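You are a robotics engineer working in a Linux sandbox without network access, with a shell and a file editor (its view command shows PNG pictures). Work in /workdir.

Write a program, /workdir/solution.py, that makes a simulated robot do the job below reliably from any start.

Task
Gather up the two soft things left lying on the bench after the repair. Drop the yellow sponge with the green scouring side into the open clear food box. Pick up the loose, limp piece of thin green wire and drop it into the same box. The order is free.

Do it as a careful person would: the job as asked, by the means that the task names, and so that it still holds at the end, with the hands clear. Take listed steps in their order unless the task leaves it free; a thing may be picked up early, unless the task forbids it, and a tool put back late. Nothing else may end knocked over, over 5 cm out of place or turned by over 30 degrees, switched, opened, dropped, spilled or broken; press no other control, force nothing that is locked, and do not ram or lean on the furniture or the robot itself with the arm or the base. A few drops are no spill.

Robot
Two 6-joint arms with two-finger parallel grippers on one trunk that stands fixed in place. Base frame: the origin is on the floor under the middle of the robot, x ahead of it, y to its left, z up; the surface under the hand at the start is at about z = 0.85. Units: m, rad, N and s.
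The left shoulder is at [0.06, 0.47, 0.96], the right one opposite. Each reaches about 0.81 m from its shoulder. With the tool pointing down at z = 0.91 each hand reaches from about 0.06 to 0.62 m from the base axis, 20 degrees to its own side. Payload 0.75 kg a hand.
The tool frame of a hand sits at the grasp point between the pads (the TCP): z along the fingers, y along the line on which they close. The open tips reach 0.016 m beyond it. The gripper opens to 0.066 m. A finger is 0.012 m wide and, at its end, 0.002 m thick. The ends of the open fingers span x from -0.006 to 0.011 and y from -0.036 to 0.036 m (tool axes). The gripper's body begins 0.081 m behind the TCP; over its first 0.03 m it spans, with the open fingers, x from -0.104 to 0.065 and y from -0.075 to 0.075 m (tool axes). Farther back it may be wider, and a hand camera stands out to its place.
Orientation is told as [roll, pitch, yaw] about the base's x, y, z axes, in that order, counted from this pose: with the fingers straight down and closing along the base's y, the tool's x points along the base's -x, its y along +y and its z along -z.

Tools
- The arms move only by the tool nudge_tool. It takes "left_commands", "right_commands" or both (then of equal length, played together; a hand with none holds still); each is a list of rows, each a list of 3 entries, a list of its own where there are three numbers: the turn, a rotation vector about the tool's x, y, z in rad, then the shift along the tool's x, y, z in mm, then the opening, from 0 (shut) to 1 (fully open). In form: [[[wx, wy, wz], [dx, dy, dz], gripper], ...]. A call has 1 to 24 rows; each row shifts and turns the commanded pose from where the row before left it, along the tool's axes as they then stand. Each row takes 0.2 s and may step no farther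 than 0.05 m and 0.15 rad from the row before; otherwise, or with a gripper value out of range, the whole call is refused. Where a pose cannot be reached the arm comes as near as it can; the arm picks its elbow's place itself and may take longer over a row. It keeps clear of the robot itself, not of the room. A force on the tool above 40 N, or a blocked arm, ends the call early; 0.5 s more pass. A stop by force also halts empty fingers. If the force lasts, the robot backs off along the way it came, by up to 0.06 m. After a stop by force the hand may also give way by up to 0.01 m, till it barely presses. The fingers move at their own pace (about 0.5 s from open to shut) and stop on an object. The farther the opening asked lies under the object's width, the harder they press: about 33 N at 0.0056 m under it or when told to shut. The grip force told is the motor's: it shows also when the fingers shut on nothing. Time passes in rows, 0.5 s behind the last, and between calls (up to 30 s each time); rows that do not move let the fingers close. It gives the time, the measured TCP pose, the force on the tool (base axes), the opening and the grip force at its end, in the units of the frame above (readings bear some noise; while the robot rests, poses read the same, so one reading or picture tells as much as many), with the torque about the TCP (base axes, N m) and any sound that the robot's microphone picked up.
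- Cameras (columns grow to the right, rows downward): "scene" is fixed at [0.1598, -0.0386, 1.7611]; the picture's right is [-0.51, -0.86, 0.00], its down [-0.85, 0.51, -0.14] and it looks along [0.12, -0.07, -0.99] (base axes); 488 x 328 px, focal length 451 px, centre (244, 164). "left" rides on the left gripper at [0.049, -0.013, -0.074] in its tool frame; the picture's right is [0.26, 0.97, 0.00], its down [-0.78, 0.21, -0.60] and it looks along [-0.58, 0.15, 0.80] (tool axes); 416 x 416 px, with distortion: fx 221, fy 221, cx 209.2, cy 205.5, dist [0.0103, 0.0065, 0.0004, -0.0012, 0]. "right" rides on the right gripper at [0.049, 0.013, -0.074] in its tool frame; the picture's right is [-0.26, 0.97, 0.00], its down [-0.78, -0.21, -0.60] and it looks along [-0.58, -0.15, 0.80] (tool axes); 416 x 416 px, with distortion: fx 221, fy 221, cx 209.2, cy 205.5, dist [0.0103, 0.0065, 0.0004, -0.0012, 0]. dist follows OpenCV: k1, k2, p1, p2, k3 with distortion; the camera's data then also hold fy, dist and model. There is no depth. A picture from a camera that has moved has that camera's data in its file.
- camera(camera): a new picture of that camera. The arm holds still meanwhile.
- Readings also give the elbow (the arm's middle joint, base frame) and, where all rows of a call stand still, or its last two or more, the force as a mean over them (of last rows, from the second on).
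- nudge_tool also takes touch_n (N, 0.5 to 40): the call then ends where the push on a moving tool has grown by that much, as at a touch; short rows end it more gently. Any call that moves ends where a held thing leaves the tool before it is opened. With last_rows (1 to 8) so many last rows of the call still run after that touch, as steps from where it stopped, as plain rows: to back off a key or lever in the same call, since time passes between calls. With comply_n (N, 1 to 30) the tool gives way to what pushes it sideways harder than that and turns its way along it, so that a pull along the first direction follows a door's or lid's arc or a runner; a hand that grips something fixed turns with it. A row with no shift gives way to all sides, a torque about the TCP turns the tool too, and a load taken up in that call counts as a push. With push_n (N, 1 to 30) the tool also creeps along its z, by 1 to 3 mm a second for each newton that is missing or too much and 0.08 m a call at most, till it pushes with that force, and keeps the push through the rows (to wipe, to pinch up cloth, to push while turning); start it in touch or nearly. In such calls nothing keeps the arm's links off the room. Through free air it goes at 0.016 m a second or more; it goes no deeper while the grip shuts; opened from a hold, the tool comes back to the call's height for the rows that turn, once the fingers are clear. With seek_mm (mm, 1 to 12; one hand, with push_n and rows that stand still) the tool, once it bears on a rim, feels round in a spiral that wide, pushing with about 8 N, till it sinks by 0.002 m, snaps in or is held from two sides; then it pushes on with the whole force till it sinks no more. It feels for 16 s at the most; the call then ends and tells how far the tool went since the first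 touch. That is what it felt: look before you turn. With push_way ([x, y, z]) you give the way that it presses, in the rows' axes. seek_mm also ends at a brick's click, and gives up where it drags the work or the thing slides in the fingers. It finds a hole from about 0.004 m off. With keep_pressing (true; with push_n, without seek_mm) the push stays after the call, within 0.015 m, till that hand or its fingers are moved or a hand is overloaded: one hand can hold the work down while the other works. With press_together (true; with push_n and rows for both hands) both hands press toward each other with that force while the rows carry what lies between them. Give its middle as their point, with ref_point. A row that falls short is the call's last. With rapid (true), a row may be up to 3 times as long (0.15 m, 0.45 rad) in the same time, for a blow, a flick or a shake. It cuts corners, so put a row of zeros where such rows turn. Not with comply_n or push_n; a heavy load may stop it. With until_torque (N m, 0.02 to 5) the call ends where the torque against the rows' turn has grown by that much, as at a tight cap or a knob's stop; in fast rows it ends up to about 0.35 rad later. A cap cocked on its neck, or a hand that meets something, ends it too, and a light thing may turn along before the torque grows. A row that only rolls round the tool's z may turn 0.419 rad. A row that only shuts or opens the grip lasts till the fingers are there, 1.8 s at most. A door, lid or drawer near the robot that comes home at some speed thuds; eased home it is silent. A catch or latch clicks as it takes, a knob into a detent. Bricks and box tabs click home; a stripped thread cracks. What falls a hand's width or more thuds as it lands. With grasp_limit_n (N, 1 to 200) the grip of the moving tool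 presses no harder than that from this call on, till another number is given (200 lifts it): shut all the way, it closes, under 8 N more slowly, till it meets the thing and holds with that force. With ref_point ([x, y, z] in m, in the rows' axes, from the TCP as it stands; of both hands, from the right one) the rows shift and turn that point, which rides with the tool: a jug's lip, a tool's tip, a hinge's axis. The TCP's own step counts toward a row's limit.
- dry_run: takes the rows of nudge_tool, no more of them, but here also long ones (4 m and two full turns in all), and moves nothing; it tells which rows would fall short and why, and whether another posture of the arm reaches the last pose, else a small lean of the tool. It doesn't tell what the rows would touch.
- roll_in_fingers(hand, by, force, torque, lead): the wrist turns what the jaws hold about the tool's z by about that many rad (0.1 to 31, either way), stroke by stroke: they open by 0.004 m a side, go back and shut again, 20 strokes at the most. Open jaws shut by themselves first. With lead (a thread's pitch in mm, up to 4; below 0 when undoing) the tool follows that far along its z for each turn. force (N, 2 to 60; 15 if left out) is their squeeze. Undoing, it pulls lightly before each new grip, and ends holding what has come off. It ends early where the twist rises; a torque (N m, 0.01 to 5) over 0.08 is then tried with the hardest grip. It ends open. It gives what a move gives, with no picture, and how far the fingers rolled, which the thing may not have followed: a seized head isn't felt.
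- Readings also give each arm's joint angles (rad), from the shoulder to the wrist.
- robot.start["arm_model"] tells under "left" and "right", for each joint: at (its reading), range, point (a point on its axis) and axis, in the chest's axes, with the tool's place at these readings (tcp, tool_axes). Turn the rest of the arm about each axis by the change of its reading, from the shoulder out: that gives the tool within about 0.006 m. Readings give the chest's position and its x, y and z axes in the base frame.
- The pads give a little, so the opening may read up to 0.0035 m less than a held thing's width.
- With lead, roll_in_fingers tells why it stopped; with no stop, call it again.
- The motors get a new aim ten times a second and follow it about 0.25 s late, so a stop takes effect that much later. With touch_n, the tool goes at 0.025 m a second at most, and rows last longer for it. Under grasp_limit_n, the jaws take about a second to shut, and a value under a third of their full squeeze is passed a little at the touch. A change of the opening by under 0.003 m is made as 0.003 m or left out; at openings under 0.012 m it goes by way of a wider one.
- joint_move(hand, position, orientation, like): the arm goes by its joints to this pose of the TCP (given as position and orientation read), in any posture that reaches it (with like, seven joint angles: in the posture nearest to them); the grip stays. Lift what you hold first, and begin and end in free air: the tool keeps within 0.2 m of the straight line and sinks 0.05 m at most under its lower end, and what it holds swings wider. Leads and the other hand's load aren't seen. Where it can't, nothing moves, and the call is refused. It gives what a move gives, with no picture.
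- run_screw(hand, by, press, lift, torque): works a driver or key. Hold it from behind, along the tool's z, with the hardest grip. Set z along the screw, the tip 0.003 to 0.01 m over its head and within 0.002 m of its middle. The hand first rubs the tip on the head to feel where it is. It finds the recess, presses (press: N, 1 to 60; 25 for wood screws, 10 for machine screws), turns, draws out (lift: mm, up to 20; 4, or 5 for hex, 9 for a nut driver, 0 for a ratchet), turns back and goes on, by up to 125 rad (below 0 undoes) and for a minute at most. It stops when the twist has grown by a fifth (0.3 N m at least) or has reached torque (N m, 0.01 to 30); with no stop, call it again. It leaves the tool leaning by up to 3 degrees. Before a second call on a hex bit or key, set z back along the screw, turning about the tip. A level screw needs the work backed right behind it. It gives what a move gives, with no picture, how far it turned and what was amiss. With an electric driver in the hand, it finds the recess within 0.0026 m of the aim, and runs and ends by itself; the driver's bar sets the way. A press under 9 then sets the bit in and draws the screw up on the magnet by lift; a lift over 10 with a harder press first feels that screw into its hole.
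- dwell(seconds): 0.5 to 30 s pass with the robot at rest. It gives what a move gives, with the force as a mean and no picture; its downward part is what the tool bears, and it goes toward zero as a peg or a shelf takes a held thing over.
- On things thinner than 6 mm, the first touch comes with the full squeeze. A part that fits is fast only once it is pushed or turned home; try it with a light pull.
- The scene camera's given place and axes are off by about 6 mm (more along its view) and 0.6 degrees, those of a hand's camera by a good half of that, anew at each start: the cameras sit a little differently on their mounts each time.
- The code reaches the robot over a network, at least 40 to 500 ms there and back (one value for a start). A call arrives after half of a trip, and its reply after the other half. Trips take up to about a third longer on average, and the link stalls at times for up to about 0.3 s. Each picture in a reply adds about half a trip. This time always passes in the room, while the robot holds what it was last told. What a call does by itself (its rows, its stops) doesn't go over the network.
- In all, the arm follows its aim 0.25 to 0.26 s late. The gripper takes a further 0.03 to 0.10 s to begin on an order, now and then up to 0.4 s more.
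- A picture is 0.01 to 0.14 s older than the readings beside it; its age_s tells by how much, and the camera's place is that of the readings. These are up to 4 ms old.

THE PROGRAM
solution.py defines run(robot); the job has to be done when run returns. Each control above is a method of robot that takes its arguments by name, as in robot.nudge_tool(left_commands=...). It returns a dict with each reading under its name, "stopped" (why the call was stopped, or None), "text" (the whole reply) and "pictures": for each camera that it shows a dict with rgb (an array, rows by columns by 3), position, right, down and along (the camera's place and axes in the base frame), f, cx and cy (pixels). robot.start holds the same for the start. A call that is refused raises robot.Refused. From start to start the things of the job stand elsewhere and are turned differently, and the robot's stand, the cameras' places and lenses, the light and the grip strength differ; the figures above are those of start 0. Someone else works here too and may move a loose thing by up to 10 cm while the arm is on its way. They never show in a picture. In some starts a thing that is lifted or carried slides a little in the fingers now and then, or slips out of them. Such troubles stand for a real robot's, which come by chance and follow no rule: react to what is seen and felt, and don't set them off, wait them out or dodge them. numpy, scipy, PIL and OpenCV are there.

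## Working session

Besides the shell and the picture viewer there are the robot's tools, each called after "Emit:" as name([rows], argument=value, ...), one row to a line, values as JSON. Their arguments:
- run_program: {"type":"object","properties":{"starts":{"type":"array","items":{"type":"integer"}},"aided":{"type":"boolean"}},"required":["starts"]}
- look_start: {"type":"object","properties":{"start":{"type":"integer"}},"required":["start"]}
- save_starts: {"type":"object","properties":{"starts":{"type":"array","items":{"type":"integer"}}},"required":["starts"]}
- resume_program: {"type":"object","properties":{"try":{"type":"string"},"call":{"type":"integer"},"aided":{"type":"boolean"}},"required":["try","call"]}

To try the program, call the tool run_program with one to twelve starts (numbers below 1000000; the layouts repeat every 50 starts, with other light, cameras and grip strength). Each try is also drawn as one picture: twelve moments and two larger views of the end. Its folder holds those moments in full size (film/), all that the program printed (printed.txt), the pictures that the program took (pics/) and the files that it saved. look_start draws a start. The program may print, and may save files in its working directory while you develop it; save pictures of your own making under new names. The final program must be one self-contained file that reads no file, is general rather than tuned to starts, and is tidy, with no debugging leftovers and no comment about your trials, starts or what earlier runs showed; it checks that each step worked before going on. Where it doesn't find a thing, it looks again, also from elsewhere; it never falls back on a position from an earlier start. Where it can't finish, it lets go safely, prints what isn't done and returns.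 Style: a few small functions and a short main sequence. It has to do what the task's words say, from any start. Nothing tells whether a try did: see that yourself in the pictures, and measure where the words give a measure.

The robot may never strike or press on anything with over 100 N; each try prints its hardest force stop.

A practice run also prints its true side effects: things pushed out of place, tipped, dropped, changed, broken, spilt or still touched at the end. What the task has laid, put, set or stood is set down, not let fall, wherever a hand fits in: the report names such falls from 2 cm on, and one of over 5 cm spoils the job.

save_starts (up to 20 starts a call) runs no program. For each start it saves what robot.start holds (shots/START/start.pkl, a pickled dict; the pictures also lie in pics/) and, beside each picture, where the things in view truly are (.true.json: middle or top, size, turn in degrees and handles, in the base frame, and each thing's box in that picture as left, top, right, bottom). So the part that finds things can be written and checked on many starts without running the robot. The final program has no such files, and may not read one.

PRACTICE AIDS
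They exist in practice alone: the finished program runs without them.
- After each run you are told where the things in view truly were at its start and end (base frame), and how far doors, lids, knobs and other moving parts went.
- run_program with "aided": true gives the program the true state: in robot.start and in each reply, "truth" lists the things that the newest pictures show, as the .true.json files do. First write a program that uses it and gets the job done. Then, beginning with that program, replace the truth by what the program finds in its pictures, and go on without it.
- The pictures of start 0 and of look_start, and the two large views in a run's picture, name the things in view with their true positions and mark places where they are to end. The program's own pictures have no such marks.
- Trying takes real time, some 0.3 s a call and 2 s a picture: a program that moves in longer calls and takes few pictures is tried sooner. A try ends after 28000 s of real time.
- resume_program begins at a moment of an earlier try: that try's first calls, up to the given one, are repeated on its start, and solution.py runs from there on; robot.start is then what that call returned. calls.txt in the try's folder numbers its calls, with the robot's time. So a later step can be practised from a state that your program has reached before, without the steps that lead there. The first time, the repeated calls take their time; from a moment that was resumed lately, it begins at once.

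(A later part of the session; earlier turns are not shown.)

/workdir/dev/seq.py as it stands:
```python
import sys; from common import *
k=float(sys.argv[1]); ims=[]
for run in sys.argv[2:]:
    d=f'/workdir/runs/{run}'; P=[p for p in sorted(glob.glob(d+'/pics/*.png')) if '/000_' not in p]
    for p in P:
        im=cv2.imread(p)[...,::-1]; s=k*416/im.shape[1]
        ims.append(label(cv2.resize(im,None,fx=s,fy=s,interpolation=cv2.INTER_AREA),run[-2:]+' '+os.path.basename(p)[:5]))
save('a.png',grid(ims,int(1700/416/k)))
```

View /workdir/view/a.png

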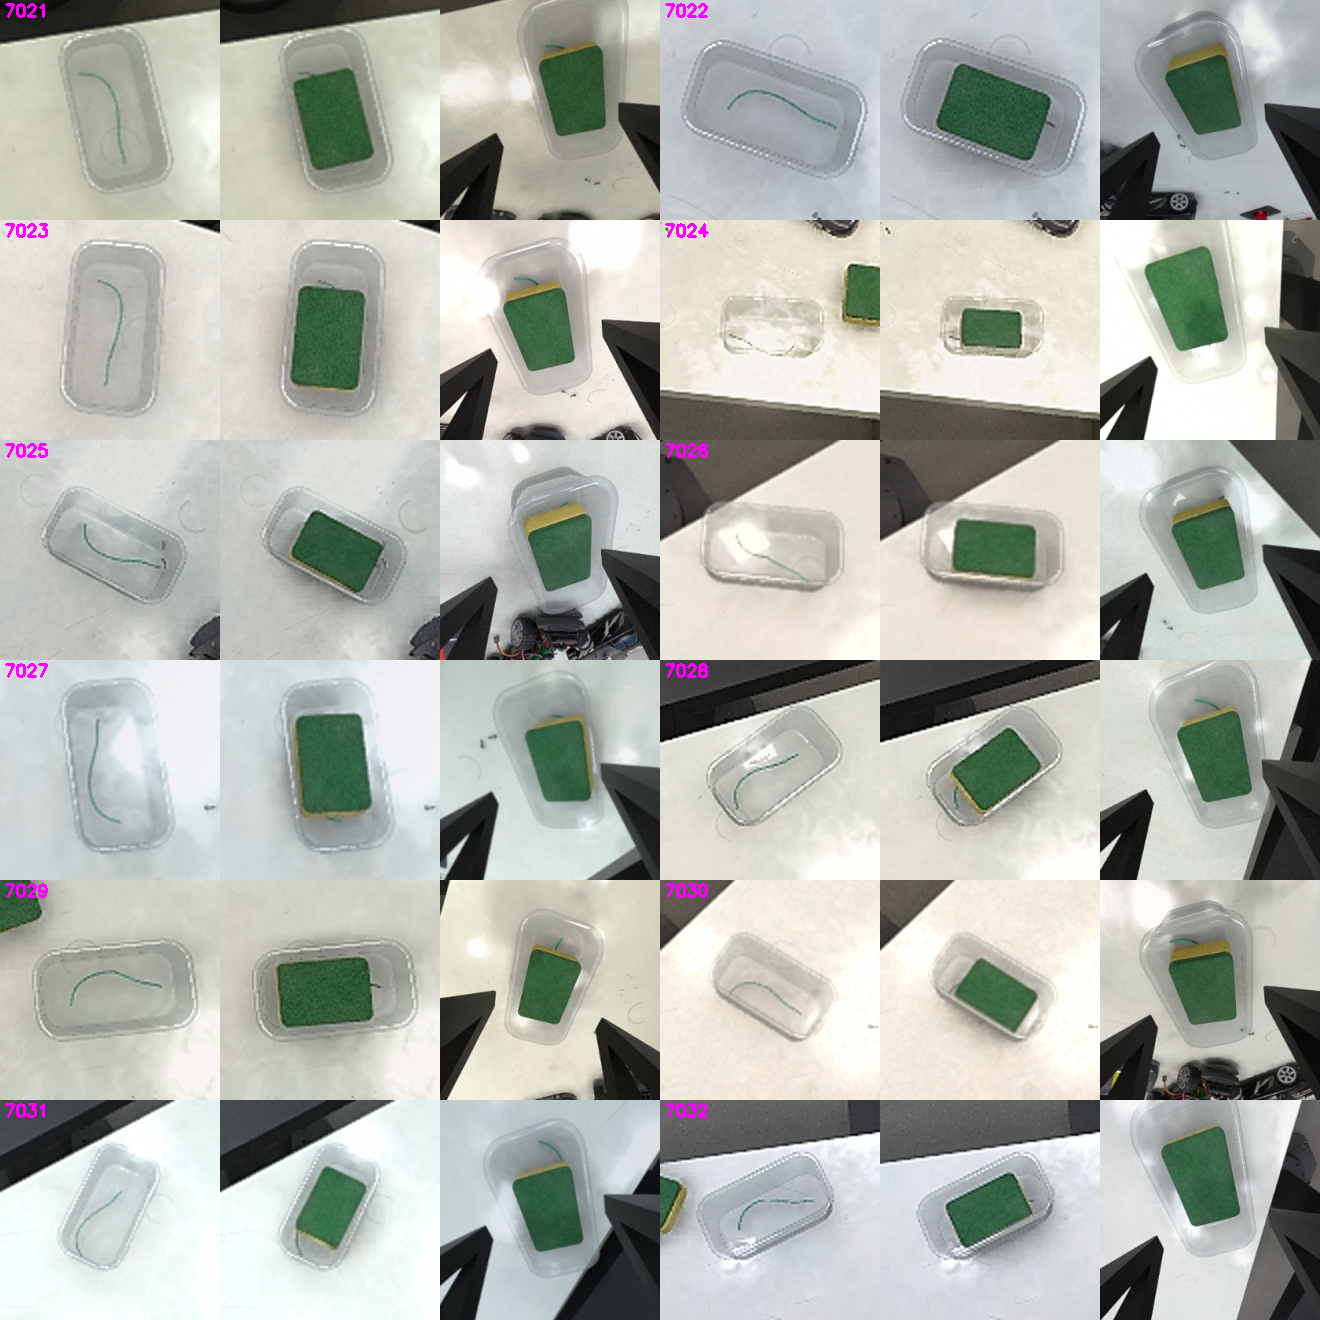

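Emit:
run_program(starts=[7025,7033,7034,7035,7036,7037,7038,7039,7040,7041,7042,7043])

```text
start 7025: the program ran to its end; ended at 115 s after 80 calls; force stops 0; side effects: none; picture: runs/053_start7025/film.png
truly, at the start (base frame, m): sponge middle [0.392, -0.321, 0.866]; food box middle [0.514, 0.012, 0.88], turned -179.0 degrees; green wire middle [0.563, -0.168, 0.851]
truly, at the end (base frame, m): sponge middle [0.53, 0.034, 0.872]; food box middle [0.522, 0.031, 0.88], turned -163.0 degrees; green wire middle [0.516, 0.041, 0.855]; throttle slider middle [0.637, -0.542, 0.892], slid to -0.0 (shut 0.0, open 0.04)
truly, parts that move: front left wheel turns from 0 (shut) to 360 (open) degrees: -0 at the start, -0 to -0 on the way, -0 at the end; suspension arm turns from 0 (shut) to 7 (open) degrees: -0 at the start, -0 to -0 on the way, -0 at the end; suspension arm turns from 0 (shut) to 7 (open) degrees: -0 at the start, -0 to -0 on the way, -0 at the end; servo lead turns from 0 (shut) to 50 (open) degrees: -0 at the start, -0 to -0 on the way, -0 at the end; servo lead turns from 0 (shut) to 50 (open) degrees: 0 at the start, 0 to 0 on the way, 0 at the end; steering knuckle turns from 0 (shut) to 16 (open) degrees: 0 at the start, 0 to 0 on the way, 0 at the end; front right wheel turns from 0 (shut) to 360 (open) degrees: 0 at the start, 0 to 0 on the way, 0 at the end; pickup wheel turns from 0 (shut) to 360 (open) degrees: -0 at the start, -0 to -0 on the way, -0 at the end
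Starting over: the box is not where it was

start 7033: the program ran to its end; ended at 177 s after 103 calls; force stops 0; side effects: none; picture: runs/053_start7033/film.png
truly, at the start (base frame, m): sponge middle [0.435, -0.463, 0.866]; food box middle [0.358, -0.047, 0.88], turned 62.0 degrees; green wire middle [0.513, -0.268, 0.851]
truly, at the end (base frame, m): sponge middle [0.361, -0.043, 0.872]; food box middle [0.358, -0.047, 0.88], turned 62.0 degrees; throttle slider middle [0.587, -0.642, 0.892], slid to -0.0 (shut 0.0, open 0.04); transmitter power switch middle [0.595, -0.688, 0.892], slid to 0.0 (shut 0.0, open 0.012); spare shock absorber middle [0.604, 0.588, 0.856], turned -78.0 degrees
truly, parts that move: front left wheel turns from 0 (shut) to 360 (open) degrees: -0 at the start, -0 to -0 on the way, -0 at the end; suspension arm turns from 0 (shut) to 7 (open) degrees: -0 at the start, -0 to -0 on the way, -0 at the end; pickup wheel turns from 0 (shut) to 360 (open) degrees: -0 at the start, -0 to -0 on the way, -0 at the end; front right wheel turns from 0 (shut) to 360 (open) degrees: 0 at the start, 0 to 0 on the way, 0 at the end; servo lead turns from 0 (shut) to 50 (open) degrees: -0 at the start, -0 to -0 on the way, -0 at the end; pickup wheel turns from 0 (shut) to 360 (open) degrees: -0 at the start, -0 to -0 on the way, -0 at the end; pickup wheel turns from 0 (shut) to 360 (open) degrees: -0 at the start, -0 to -0 on the way, -0 at the end; servo lead turns from 0 (shut) to 50 (open) degrees: -0 at the start, -0 to -0 on the way, -0 at the end
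Starting over: the wire does not lie where it was sighted
Starting over: the wire does not lie where it was sighted

start 7034: the program ran to its end; ended at 122 s after 74 calls; force stops 0; side effects: none; picture: runs/053_start7034/film.png
truly, at the start (base frame, m): sponge middle [0.381, -0.312, 0.866]; food box middle [0.517, -0.023, 0.88], turned -122.0 degrees; green wire middle [0.563, -0.168, 0.851]
truly, at the end (base frame, m): sponge middle [0.522, -0.016, 0.872]; food box middle [0.517, -0.023, 0.88], turned -122.0 degrees; throttle slider middle [0.637, -0.542, 0.892], slid to -0.0 (shut 0.0, open 0.04)
truly, parts that move: front left wheel turns from 0 (shut) to 360 (open) degrees: -0 at the start, -0 to -0 on the way, -0 at the end; suspension arm turns from 0 (shut) to 7 (open) degrees: -0 at the start, -0 to -0 on the way, -0 at the end; servo lead turns from 0 (shut) to 50 (open) degrees: -0 at the start, -0 to -0 on the way, 0 at the end; steering knuckle turns from 0 (shut) to 16 (open) degrees: 0 at the start, 0 to 0 on the way, 0 at the end; front right wheel turns from 0 (shut) to 360 (open) degrees: 0 at the start, 0 to 0 on the way, 0 at the end; pickup wheel turns from 0 (shut) to 360 (open) degrees: -0 at the start, -0 to -0 on the way, -0 at the end; motor fan turns from 0 (shut) to 360 (open) degrees: -0 at the start, -0 to -0 on the way, -0 at the end; servo lead turns from 0 (shut) to 50 (open) degrees: -0 at the start, -0 to -0 on the way, -0 at the end

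start 7035: the program ran to its end; ended at 95 s after 71 calls; force stops 0; side effects: none; picture: runs/053_start7035/film.png
truly, at the start (base frame, m): sponge middle [0.342, -0.288, 0.866]; food box middle [0.409, -0.027, 0.88], turned -7.0 degrees; green wire middle [0.463, -0.218, 0.851]; front left wheel middle [0.637, -0.152, 0.88], turned to -0.0 degrees (shut 0.0, open 360.0); suspension arm middle [0.664, -0.128, 0.874], turned to -0.0 degrees (shut 0.0, open 7.0); servo lead middle [0.685, -0.205, 0.888], turned to 0.0 degrees (shut 0.0, open 50.0); servo lead middle [0.671, -0.213, 0.861], turned to -0.0 degrees (shut 0.0, open 50.0); servo lead middle [0.701, -0.187, 0.891], turned to -0.0 degrees (shut 0.0, open 50.0)
truly, at the end (base frame, m): sponge middle [0.412, -0.028, 0.872]; food box middle [0.409, -0.027, 0.88], turned -7.0 degrees; throttle slider middle [0.537, -0.592, 0.892], slid to -0.0 (shut 0.0, open 0.04); transmitter power switch middle [0.545, -0.638, 0.892], slid to 0.0 (shut 0.0, open 0.012); steering wheel middle [0.557, -0.7, 0.894], turned to 45.0 degrees (shut 0.0, open 90.0); radio transmitter middle [0.596, -0.65, 0.893], turned -90.0 degrees
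truly, parts that move: front left wheel turns from 0 (shut) to 360 (open) degrees: -0 at the start, -0 to -0 on the way, -0 at the end; suspension arm turns from 0 (shut) to 7 (open) degrees: -0 at the start, -0 to -0 on the way, -0 at the end; servo lead turns from 0 (shut) to 50 (open) degrees: 0 at the start, 0 to 0 on the way, 0 at the end; servo lead turns from 0 (shut) to 50 (open) degrees: -0 at the start, -0 to -0 on the way, -0 at the end; servo lead turns from 0 (shut) to 50 (open) degrees: -0 at the start, -0 to -0 on the way, -0 at the end; steering knuckle turns from 0 (shut) to 16 (open) degrees: 0 at the start, 0 to 0 on the way, 0 at the end; front right wheel turns from 0 (shut) to 360 (open) degrees: 0 at the start, 0 to 0 on the way, 0 at the end; pickup wheel turns from 0 (shut) to 360 (open) degrees: -0 at the start, -0 to -0 on the way, -0 at the end

start 7036: the program ran to its end; ended at 100 s after 75 calls; force stops 0; side effects: none; picture: runs/053_start7036/film.png
truly, at the start (base frame, m): sponge middle [0.49, -0.348, 0.866]; food box middle [0.406, -0.003, 0.88], turned 74.0 degrees; green wire middle [0.563, -0.168, 0.851]
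truly, at the end (base frame, m): sponge middle [0.408, -0.003, 0.872]; food box middle [0.406, -0.003, 0.88], turned 74.0 degrees; throttle slider middle [0.637, -0.542, 0.892], slid to -0.0 (shut 0.0, open 0.04)
truly, parts that move: throttle slider slides from 0 (shut) to 40 (open) mm: -0 at the start, -0 to -0 on the way, -0 at the end; front left wheel turns from 0 (shut) to 360 (open) degrees: -0 at the start, -0 to -0 on the way, -0 at the end; suspension arm turns from 0 (shut) to 7 (open) degrees: -0 at the start, -0 to -0 on the way, -0 at the end; servo lead turns from 0 (shut) to 50 (open) degrees: -0 at the start, -0 to -0 on the way, -0 at the end; servo lead turns from 0 (shut) to 50 (open) degrees: 0 at the start, 0 to 0 on the way, 0 at the end; suspension arm turns from 0 (shut) to 7 (open) degrees: -0 at the start, -0 to -0 on the way, -0 at the end; servo lead turns from 0 (shut) to 50 (open) degrees: -0 at the start, -0 to -0 on the way, -0 at the end; steering knuckle turns from 0 (shut) to 16 (open) degrees: 0 at the start, 0 to 0 on the way, 0 at the end

start 7037: the program ran to its end; ended at 112 s after 74 calls; force stops 0; side effects: none; picture: runs/053_start7037/film.png
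truly, at the start (base frame, m): sponge middle [0.448, -0.379, 0.866]; food box middle [0.439, -0.118, 0.88], turned 111.0 degrees; green wire middle [0.563, -0.218, 0.851]
truly, at the end (base frame, m): sponge middle [0.439, -0.121, 0.872]; food box middle [0.439, -0.118, 0.88], turned 111.0 degrees; green wire middle [0.434, -0.122, 0.855]; throttle slider middle [0.637, -0.592, 0.892], slid to -0.0 (shut 0.0, open 0.04)
truly, parts that move: front left wheel turns from 0 (shut) to 360 (open) degrees: -0 at the start, -0 to -0 on the way, -0 at the end; suspension arm turns from 0 (shut) to 7 (open) degrees: -0 at the start, -0 to -0 on the way, -0 at the end; servo lead turns from 0 (shut) to 50 (open) degrees: -0 at the start, -0 to -0 on the way, -0 at the end; steering knuckle turns from 0 (shut) to 16 (open) degrees: 0 at the start, 0 to 0 on the way, 0 at the end; front right wheel turns from 0 (shut) to 360 (open) degrees: 0 at the start, 0 to 0 on the way, 0 at the end; motor fan turns from 0 (shut) to 360 (open) degrees: -0 at the start, -0 to -0 on the way, -0 at the end; pickup wheel turns from 0 (shut) to 360 (open) degrees: -0 at the start, -0 to -0 on the way, -0 at the end; suspension arm turns from 0 (shut) to 7 (open) degrees: -0 at the start, -0 to -0 on the way, -0 at the end

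start 7038: the program ran to its end; ended at 172 s after 133 calls; force stops 0; side effects: none; picture: runs/053_start7038/film.png
truly, at the start (base frame, m): sponge middle [0.47, -0.256, 0.866]; food box middle [0.362, 0.129, 0.88], turned 22.0 degrees; green wire middle [0.513, -0.118, 0.851]
truly, at the end (base frame, m): sponge middle [0.353, 0.133, 0.872]; food box middle [0.358, 0.135, 0.88], turned 20.0 degrees; throttle slider middle [0.587, -0.492, 0.892], slid to -0.0 (shut 0.0, open 0.04); transmitter power switch middle [0.595, -0.538, 0.892], slid to 0.0 (shut 0.0, open 0.012); steering wheel middle [0.607, -0.6, 0.894], turned to 45.0 degrees (shut 0.0, open 90.0)
truly, parts that move: throttle slider slides from 0 (shut) to 40 (open) mm: -0 at the start, -0 to -0 on the way, -0 at the end; front left wheel turns from 0 (shut) to 360 (open) degrees: -0 at the start, -0 to -0 on the way, -0 at the end; servo lead turns from 0 (shut) to 50 (open) degrees: -0 at the start, -0 to -0 on the way, -0 at the end; servo lead turns from 0 (shut) to 50 (open) degrees: 0 at the start, 0 to 0 on the way, 0 at the end; suspension arm turns from 0 (shut) to 7 (open) degrees: -0 at the start, -0 to -0 on the way, -0 at the end; steering knuckle turns from 0 (shut) to 16 (open) degrees: 0 at the start, 0 to 0 on the way, 0 at the end; motor fan turns from 0 (shut) to 360 (open) degrees: -0 at the start, -0 to -0 on the way, -0 at the end; rear left wheel turns from 0 (shut) to 360 (open) degrees: -0 at the start, -0 to -0 on the way, -0 at the end

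start 7039: the program ran to its end; ended at 98 s after 73 calls; force stops 0; side effects: none; picture: runs/053_start7039/film.png
truly, at the start (base frame, m): sponge middle [0.356, -0.424, 0.866]; food box middle [0.448, -0.068, 0.88], turned 91.0 degrees; green wire middle [0.513, -0.218, 0.851]; front left wheel middle [0.687, -0.152, 0.88], turned to -0.0 degrees (shut 0.0, open 360.0)
truly, at the end (base frame, m): sponge middle [0.449, -0.073, 0.872]; food box middle [0.448, -0.068, 0.88], turned 91.0 degrees; throttle slider middle [0.587, -0.592, 0.892], slid to -0.0 (shut 0.0, open 0.04); transmitter power switch middle [0.595, -0.638, 0.892], slid to 0.0 (shut 0.0, open 0.012); steering wheel middle [0.607, -0.7, 0.894], turned to 45.0 degrees (shut 0.0, open 90.0); spare shock absorber middle [0.604, 0.638, 0.856], turned -78.0 degrees
truly, parts that move: front left wheel turns from 0 (shut) to 360 (open) degrees: -0 at the start, -0 to -0 on the way, -0 at the end; throttle slider slides from 0 (shut) to 40 (open) mm: -0 at the start, -0 to -0 on the way, -0 at the end; transmitter power switch slides from 0 (shut) to 12 (open) mm: 0 at the start, 0 to 0 on the way, 0 at the end; steering wheel turns from 0 (shut) to 90 (open) degrees: 45 at the start, 45 to 45 on the way, 45 at the end; suspension arm turns from 0 (shut) to 7 (open) degrees: -0 at the start, -0 to -0 on the way, -0 at the end; servo lead turns from 0 (shut) to 50 (open) degrees: 0 at the start, 0 to 0 on the way, 0 at the end; servo lead turns from 0 (shut) to 50 (open) degrees: -0 at the start, -0 to -0 on the way, -0 at the end; steering knuckle turns from 0 (shut) to 16 (open) degrees: 0 at the start, 0 to 0 on the way, 0 at the end

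start 7040: the program ran to its end; ended at 117 s after 80 calls; force stops 0; side effects: none; picture: runs/053_start7040/film.png
truly, at the start (base frame, m): sponge middle [0.462, -0.364, 0.866]; food box middle [0.384, -0.051, 0.88], turned 163.0 degrees; green wire middle [0.513, -0.168, 0.851]
truly, at the end (base frame, m): sponge middle [0.386, -0.05, 0.873]; food box middle [0.384, -0.051, 0.88], turned 163.0 degrees; throttle slider middle [0.587, -0.542, 0.892], slid to -0.0 (shut 0.0, open 0.04); transmitter power switch middle [0.595, -0.588, 0.892], slid to 0.0 (shut 0.0, open 0.012); steering wheel middle [0.607, -0.65, 0.894], turned to 45.0 degrees (shut 0.0, open 90.0)
truly, parts that move: throttle slider slides from 0 (shut) to 40 (open) mm: -0 at the start, -0 to -0 on the way, -0 at the end; transmitter power switch slides from 0 (shut) to 12 (open) mm: 0 at the start, 0 to 0 on the way, 0 at the end; steering wheel turns from 0 (shut) to 90 (open) degrees: 45 at the start, 45 to 45 on the way, 45 at the end; front left wheel turns from 0 (shut) to 360 (open) degrees: -0 at the start, -0 to -0 on the way, -0 at the end; suspension arm turns from 0 (shut) to 7 (open) degrees: -0 at the start, -0 to -0 on the way, -0 at the end; servo lead turns from 0 (shut) to 50 (open) degrees: -0 at the start, -0 to -0 on the way, -0 at the end; steering knuckle turns from 0 (shut) to 16 (open) degrees: 0 at the start, 0 to 0 on the way, 0 at the end; front right wheel turns from 0 (shut) to 360 (open) degrees: 0 at the start, 0 to 0 on the way, 0 at the end

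start 7041: the program ran to its end; ended at 113 s after 73 calls; force stops 0; side effects: none; picture: runs/053_start7041/film.png
truly, at the start (base frame, m): sponge middle [0.334, -0.374, 0.866]; food box middle [0.384, -0.067, 0.88], turned 23.0 degrees; green wire middle [0.513, -0.218, 0.851]; front left wheel middle [0.687, -0.152, 0.88], turned to -0.0 degrees (shut 0.0, open 360.0)
truly, at the end (base frame, m): sponge middle [0.385, -0.066, 0.872]; food box middle [0.384, -0.067, 0.88], turned 24.0 degrees; throttle slider middle [0.587, -0.592, 0.892], slid to -0.0 (shut 0.0, open 0.04); transmitter power switch middle [0.595, -0.638, 0.892], slid to 0.0 (shut 0.0, open 0.012); steering wheel middle [0.607, -0.7, 0.894], turned to 45.0 degrees (shut 0.0, open 90.0); spare shock absorber middle [0.604, 0.638, 0.856], turned -78.0 degrees
truly, parts that move: front left wheel turns from 0 (shut) to 360 (open) degrees: -0 at the start, -0 to -0 on the way, -0 at the end; throttle slider slides from 0 (shut) to 40 (open) mm: -0 at the start, -0 to -0 on the way, -0 at the end; transmitter power switch slides from 0 (shut) to 12 (open) mm: 0 at the start, 0 to 0 on the way, 0 at the end; steering wheel turns from 0 (shut) to 90 (open) degrees: 45 at the start, 45 to 45 on the way, 45 at the end; suspension arm turns from 0 (shut) to 7 (open) degrees: -0 at the start, -0 to -0 on the way, -0 at the end; servo lead turns from 0 (shut) to 50 (open) degrees: -0 at the start, -0 to -0 on the way, -0 at the end; servo lead turns from 0 (shut) to 50 (open) degrees: 0 at the start, 0 to 0 on the way, 0 at the end; steering knuckle turns from 0 (shut) to 16 (open) degrees: 0 at the start, 0 to 0 on the way, 0 at the end

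start 7042: the program ran to its end; ended at 242 s after 153 calls; force stops 0; side effects: none; picture: runs/053_start7042/film.png
truly, at the start (base frame, m): sponge middle [0.284, -0.285, 0.866]; food box middle [0.302, 0.12, 0.88], turned 149.0 degrees; green wire middle [0.463, -0.118, 0.851]; front left wheel middle [0.637, -0.052, 0.88], turned to -0.0 degrees (shut 0.0, open 360.0); suspension arm middle [0.664, -0.029, 0.874], turned to -0.0 degrees (shut 0.0, open 7.0); servo lead middle [0.685, -0.105, 0.888], turned to 0.0 degrees (shut 0.0, open 50.0)
truly, at the end (base frame, m): sponge middle [0.305, 0.118, 0.873]; food box middle [0.302, 0.12, 0.88], turned 149.0 degrees; throttle slider middle [0.537, -0.492, 0.892], slid to -0.0 (shut 0.0, open 0.04); transmitter power switch middle [0.545, -0.538, 0.892], slid to 0.0 (shut 0.0, open 0.012); steering wheel middle [0.557, -0.6, 0.894], turned to 45.0 degrees (shut 0.0, open 90.0); radio transmitter middle [0.596, -0.55, 0.893], turned -90.0 degrees; marker cone middle [0.555, -0.705, 0.871], turned -90.0 degrees
truly, parts that move: front left wheel turns from 0 (shut) to 360 (open) degrees: -0 at the start, -0 to -0 on the way, -0 at the end; suspension arm turns from 0 (shut) to 7 (open) degrees: -0 at the start, -0 to -0 on the way, -0 at the end; servo lead turns from 0 (shut) to 50 (open) degrees: 0 at the start, 0 to 0 on the way, -0 at the end; servo lead turns from 0 (shut) to 50 (open) degrees: -0 at the start, -0 to -0 on the way, -0 at the end; servo lead turns from 0 (shut) to 50 (open) degrees: 0 at the start, 0 to 0 on the way, 0 at the end; suspension arm turns from 0 (shut) to 7 (open) degrees: -0 at the start, -0 to -0 on the way, -0 at the end; motor fan turns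 from 0 (shut) to 360 (open) degrees: -0 at the start, -0 to -0 on the way, -0 at the end; rear left wheel turns from 0 (shut) to 360 (open) degrees: -0 at the start, -0 to -0 on the way, -0 at the end

start 7043: the program ran to its end; ended at 105 s after 75 calls; force stops 0; side effects: none; picture: runs/053_start7043/film.png
truly, at the start (base frame, m): sponge middle [0.428, -0.433, 0.866]; food box middle [0.365, -0.053, 0.88], turned 85.0 degrees; green wire middle [0.513, -0.218, 0.851]; front left wheel middle [0.687, -0.152, 0.88], turned to -0.0 degrees (shut 0.0, open 360.0)
truly, at the end (base frame, m): sponge middle [0.364, -0.059, 0.872]; food box middle [0.365, -0.053, 0.88], turned 85.0 degrees; throttle slider middle [0.587, -0.592, 0.892], slid to -0.0 (shut 0.0, open 0.04); transmitter power switch middle [0.595, -0.638, 0.892], slid to 0.0 (shut 0.0, open 0.012); steering wheel middle [0.607, -0.7, 0.894], turned to 45.0 degrees (shut 0.0, open 90.0)
truly, parts that move: front left wheel turns from 0 (shut) to 360 (open) degrees: -0 at the start, -0 to -0 on the way, -0 at the end; throttle slider slides from 0 (shut) to 40 (open) mm: -0 at the start, -0 to -0 on the way, -0 at the end; transmitter power switch slides from 0 (shut) to 12 (open) mm: 0 at the start, 0 to 0 on the way, 0 at the end; steering wheel turns from 0 (shut) to 90 (open) degrees: 45 at the start, 45 to 45 on the way, 45 at the end; suspension arm turns from 0 (shut) to 7 (open) degrees: -0 at the start, -0 to -0 on the way, -0 at the end; servo lead turns from 0 (shut) to 50 (open) degrees: -0 at the start, -0 to -0 on the way, -0 at the end; servo lead turns from 0 (shut) to 50 (open) degrees: 0 at the start, 0 to 0 on the way, 0 at the end; steering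 knuckle turns from 0 (shut) to 16 (open) degrees: 0 at the start, 0 to 0 on the way, 0 at the end
```

```bash
cd /workdir/dev; python3 seq.py 0.5 053_start7025 053_start7033; cp ../view/a.png ../view/b.png; python3 chk.py 053
```

```text
053_start7025 6 scene pics the box is not where it was
053_start7033 9 scene pics the wire does not lie where it was sighted | the wire does not lie where it was sighted
053_start7034 5 scene pics 
053_start7035 5 scene pics 
053_start7036 7 scene pics 
053_start7037 5 scene pics 
053_start7038 7 scene pics 
053_start7039 5 scene pics 
053_start7040 7 scene pics 
053_start7041 5 scene pics 
053_start7042 8 scene pics 
053_start7043 5 scene pics 
```

View /workdir/view/b.png

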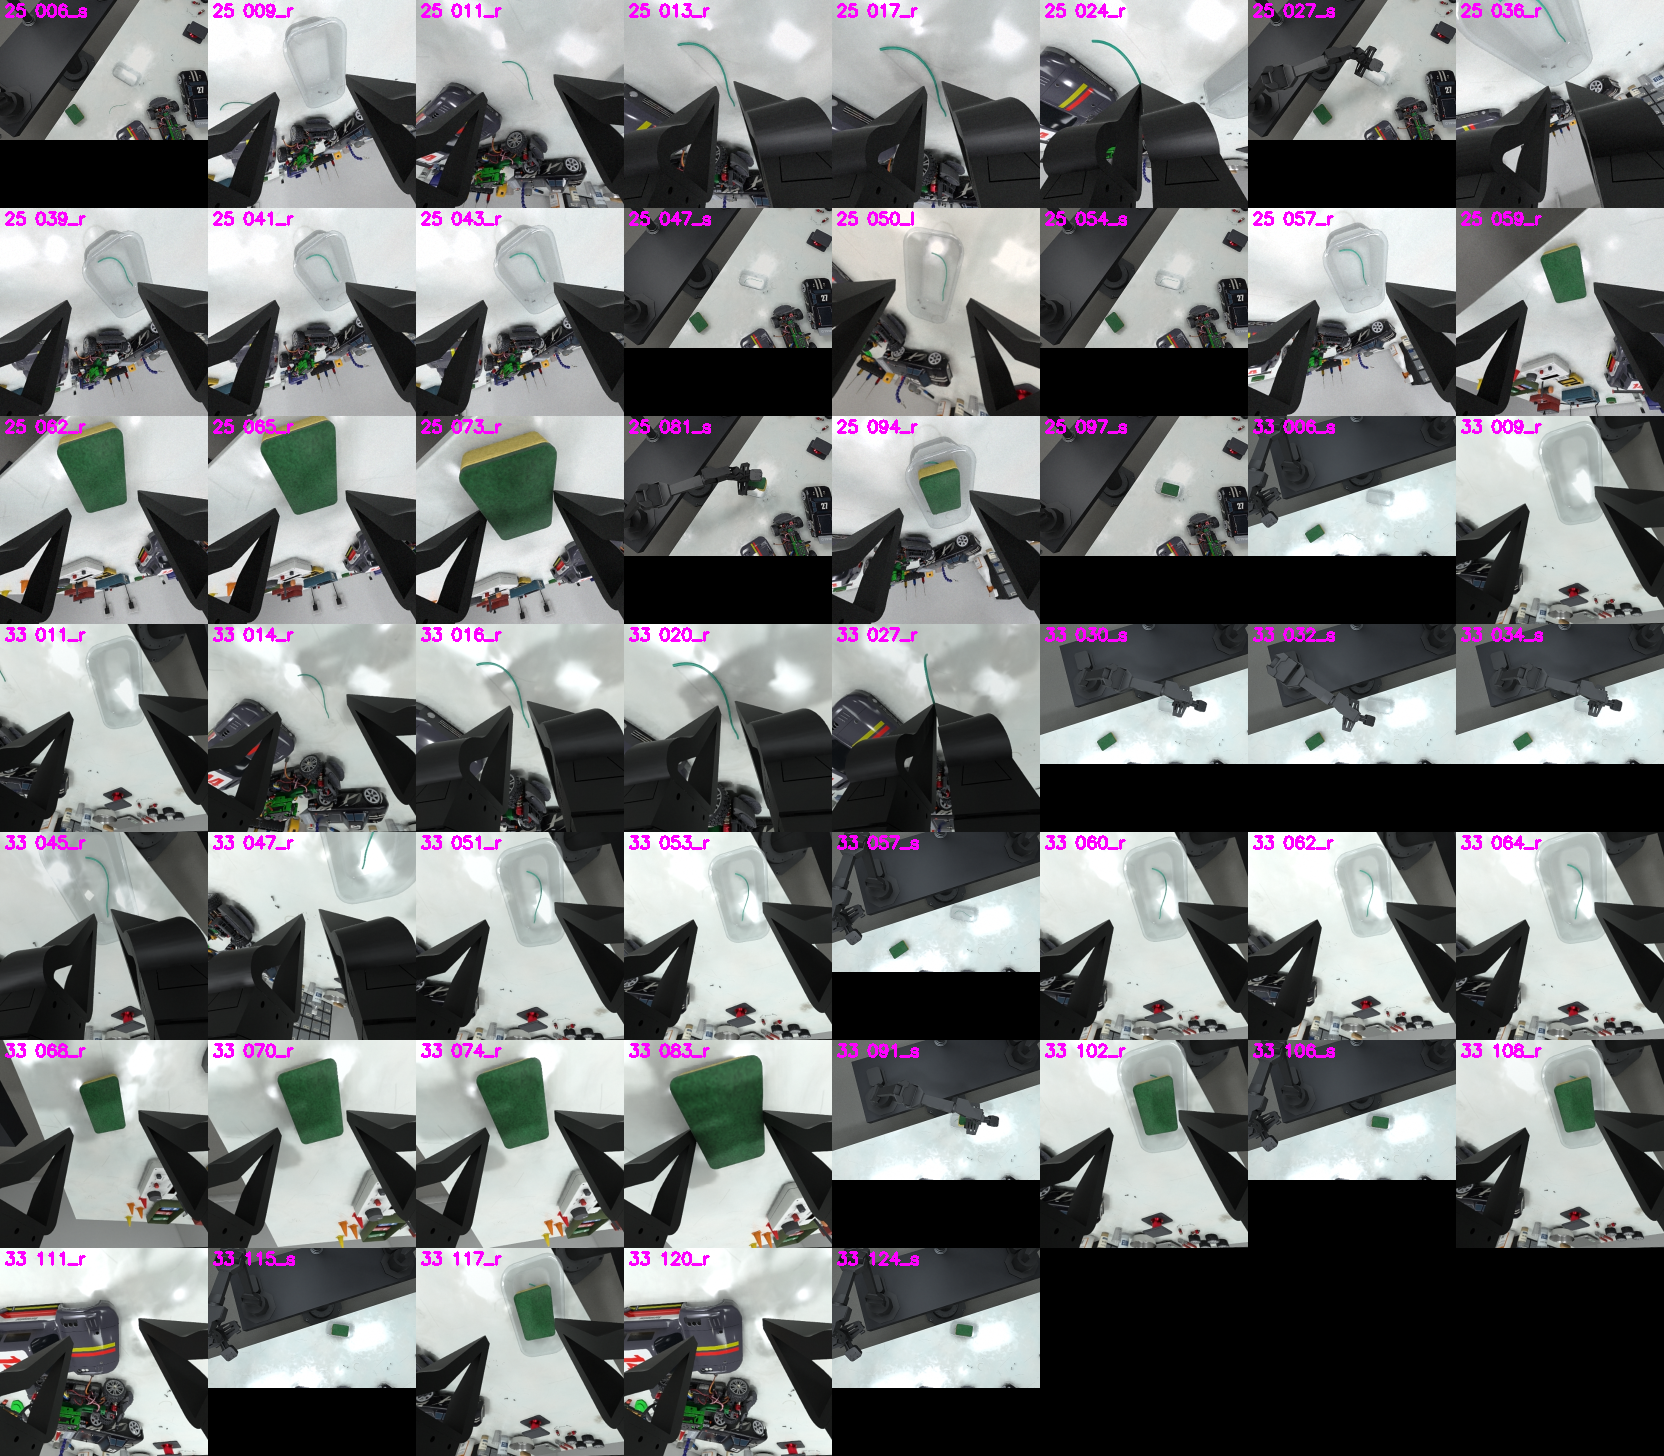

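View /workdir/view/a.png

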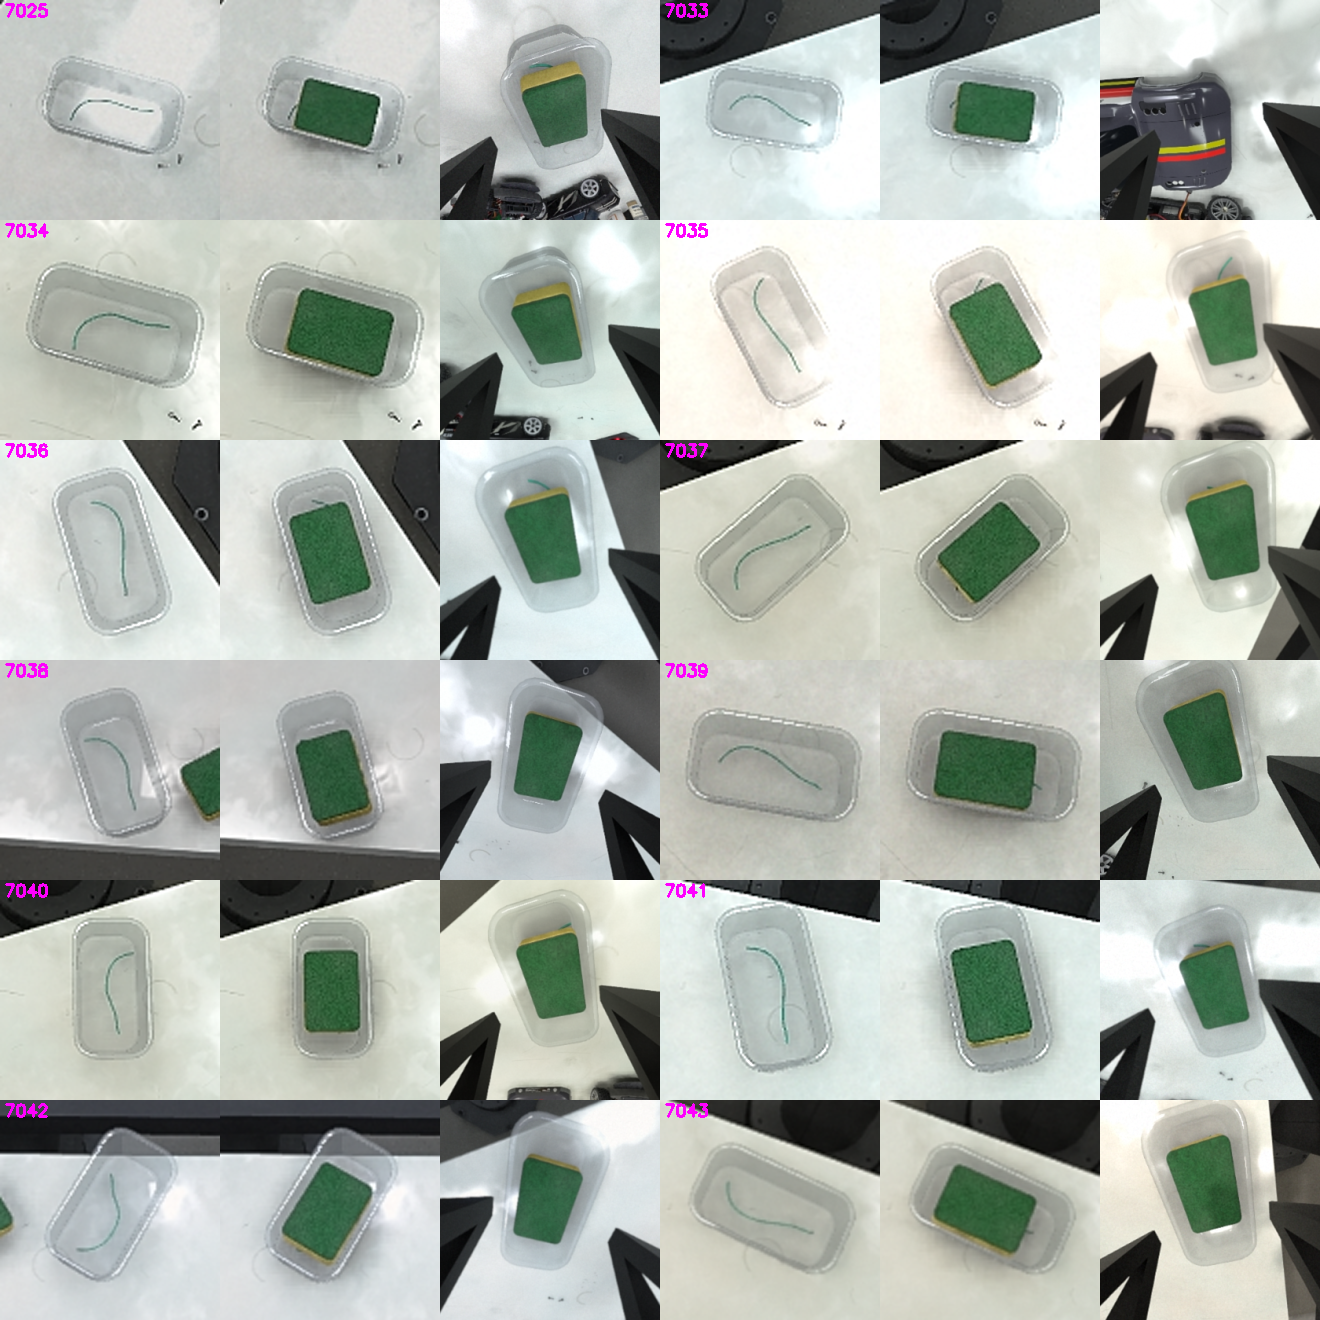

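```bash
cd /workdir; ls; ls runs | tail -15; wc -l solution.py dev/p1.py dev/p2.py; cat dev/build.sh
```

```text
dev
pics
runs
shots
solution.py
start0
view
052_start7030
052_start7031
052_start7032
053_start7025
053_start7033
053_start7034
053_start7035
053_start7036
053_start7037
053_start7038
053_start7039
053_start7040
053_start7041
053_start7042
053_start7043
  988 solution.py
  348 dev/p1.py
  640 dev/p2.py
 1976 total
cd /workdir/dev; cat p1.py p2.py > core.py; if [ "$1" = final ]; then cp core.py ../solution.py; else cat core.py tail.py $1 > ../solution.py; fi; python3 -c "import sys; sys.path.insert(0,'/workdir'); import solution"
```

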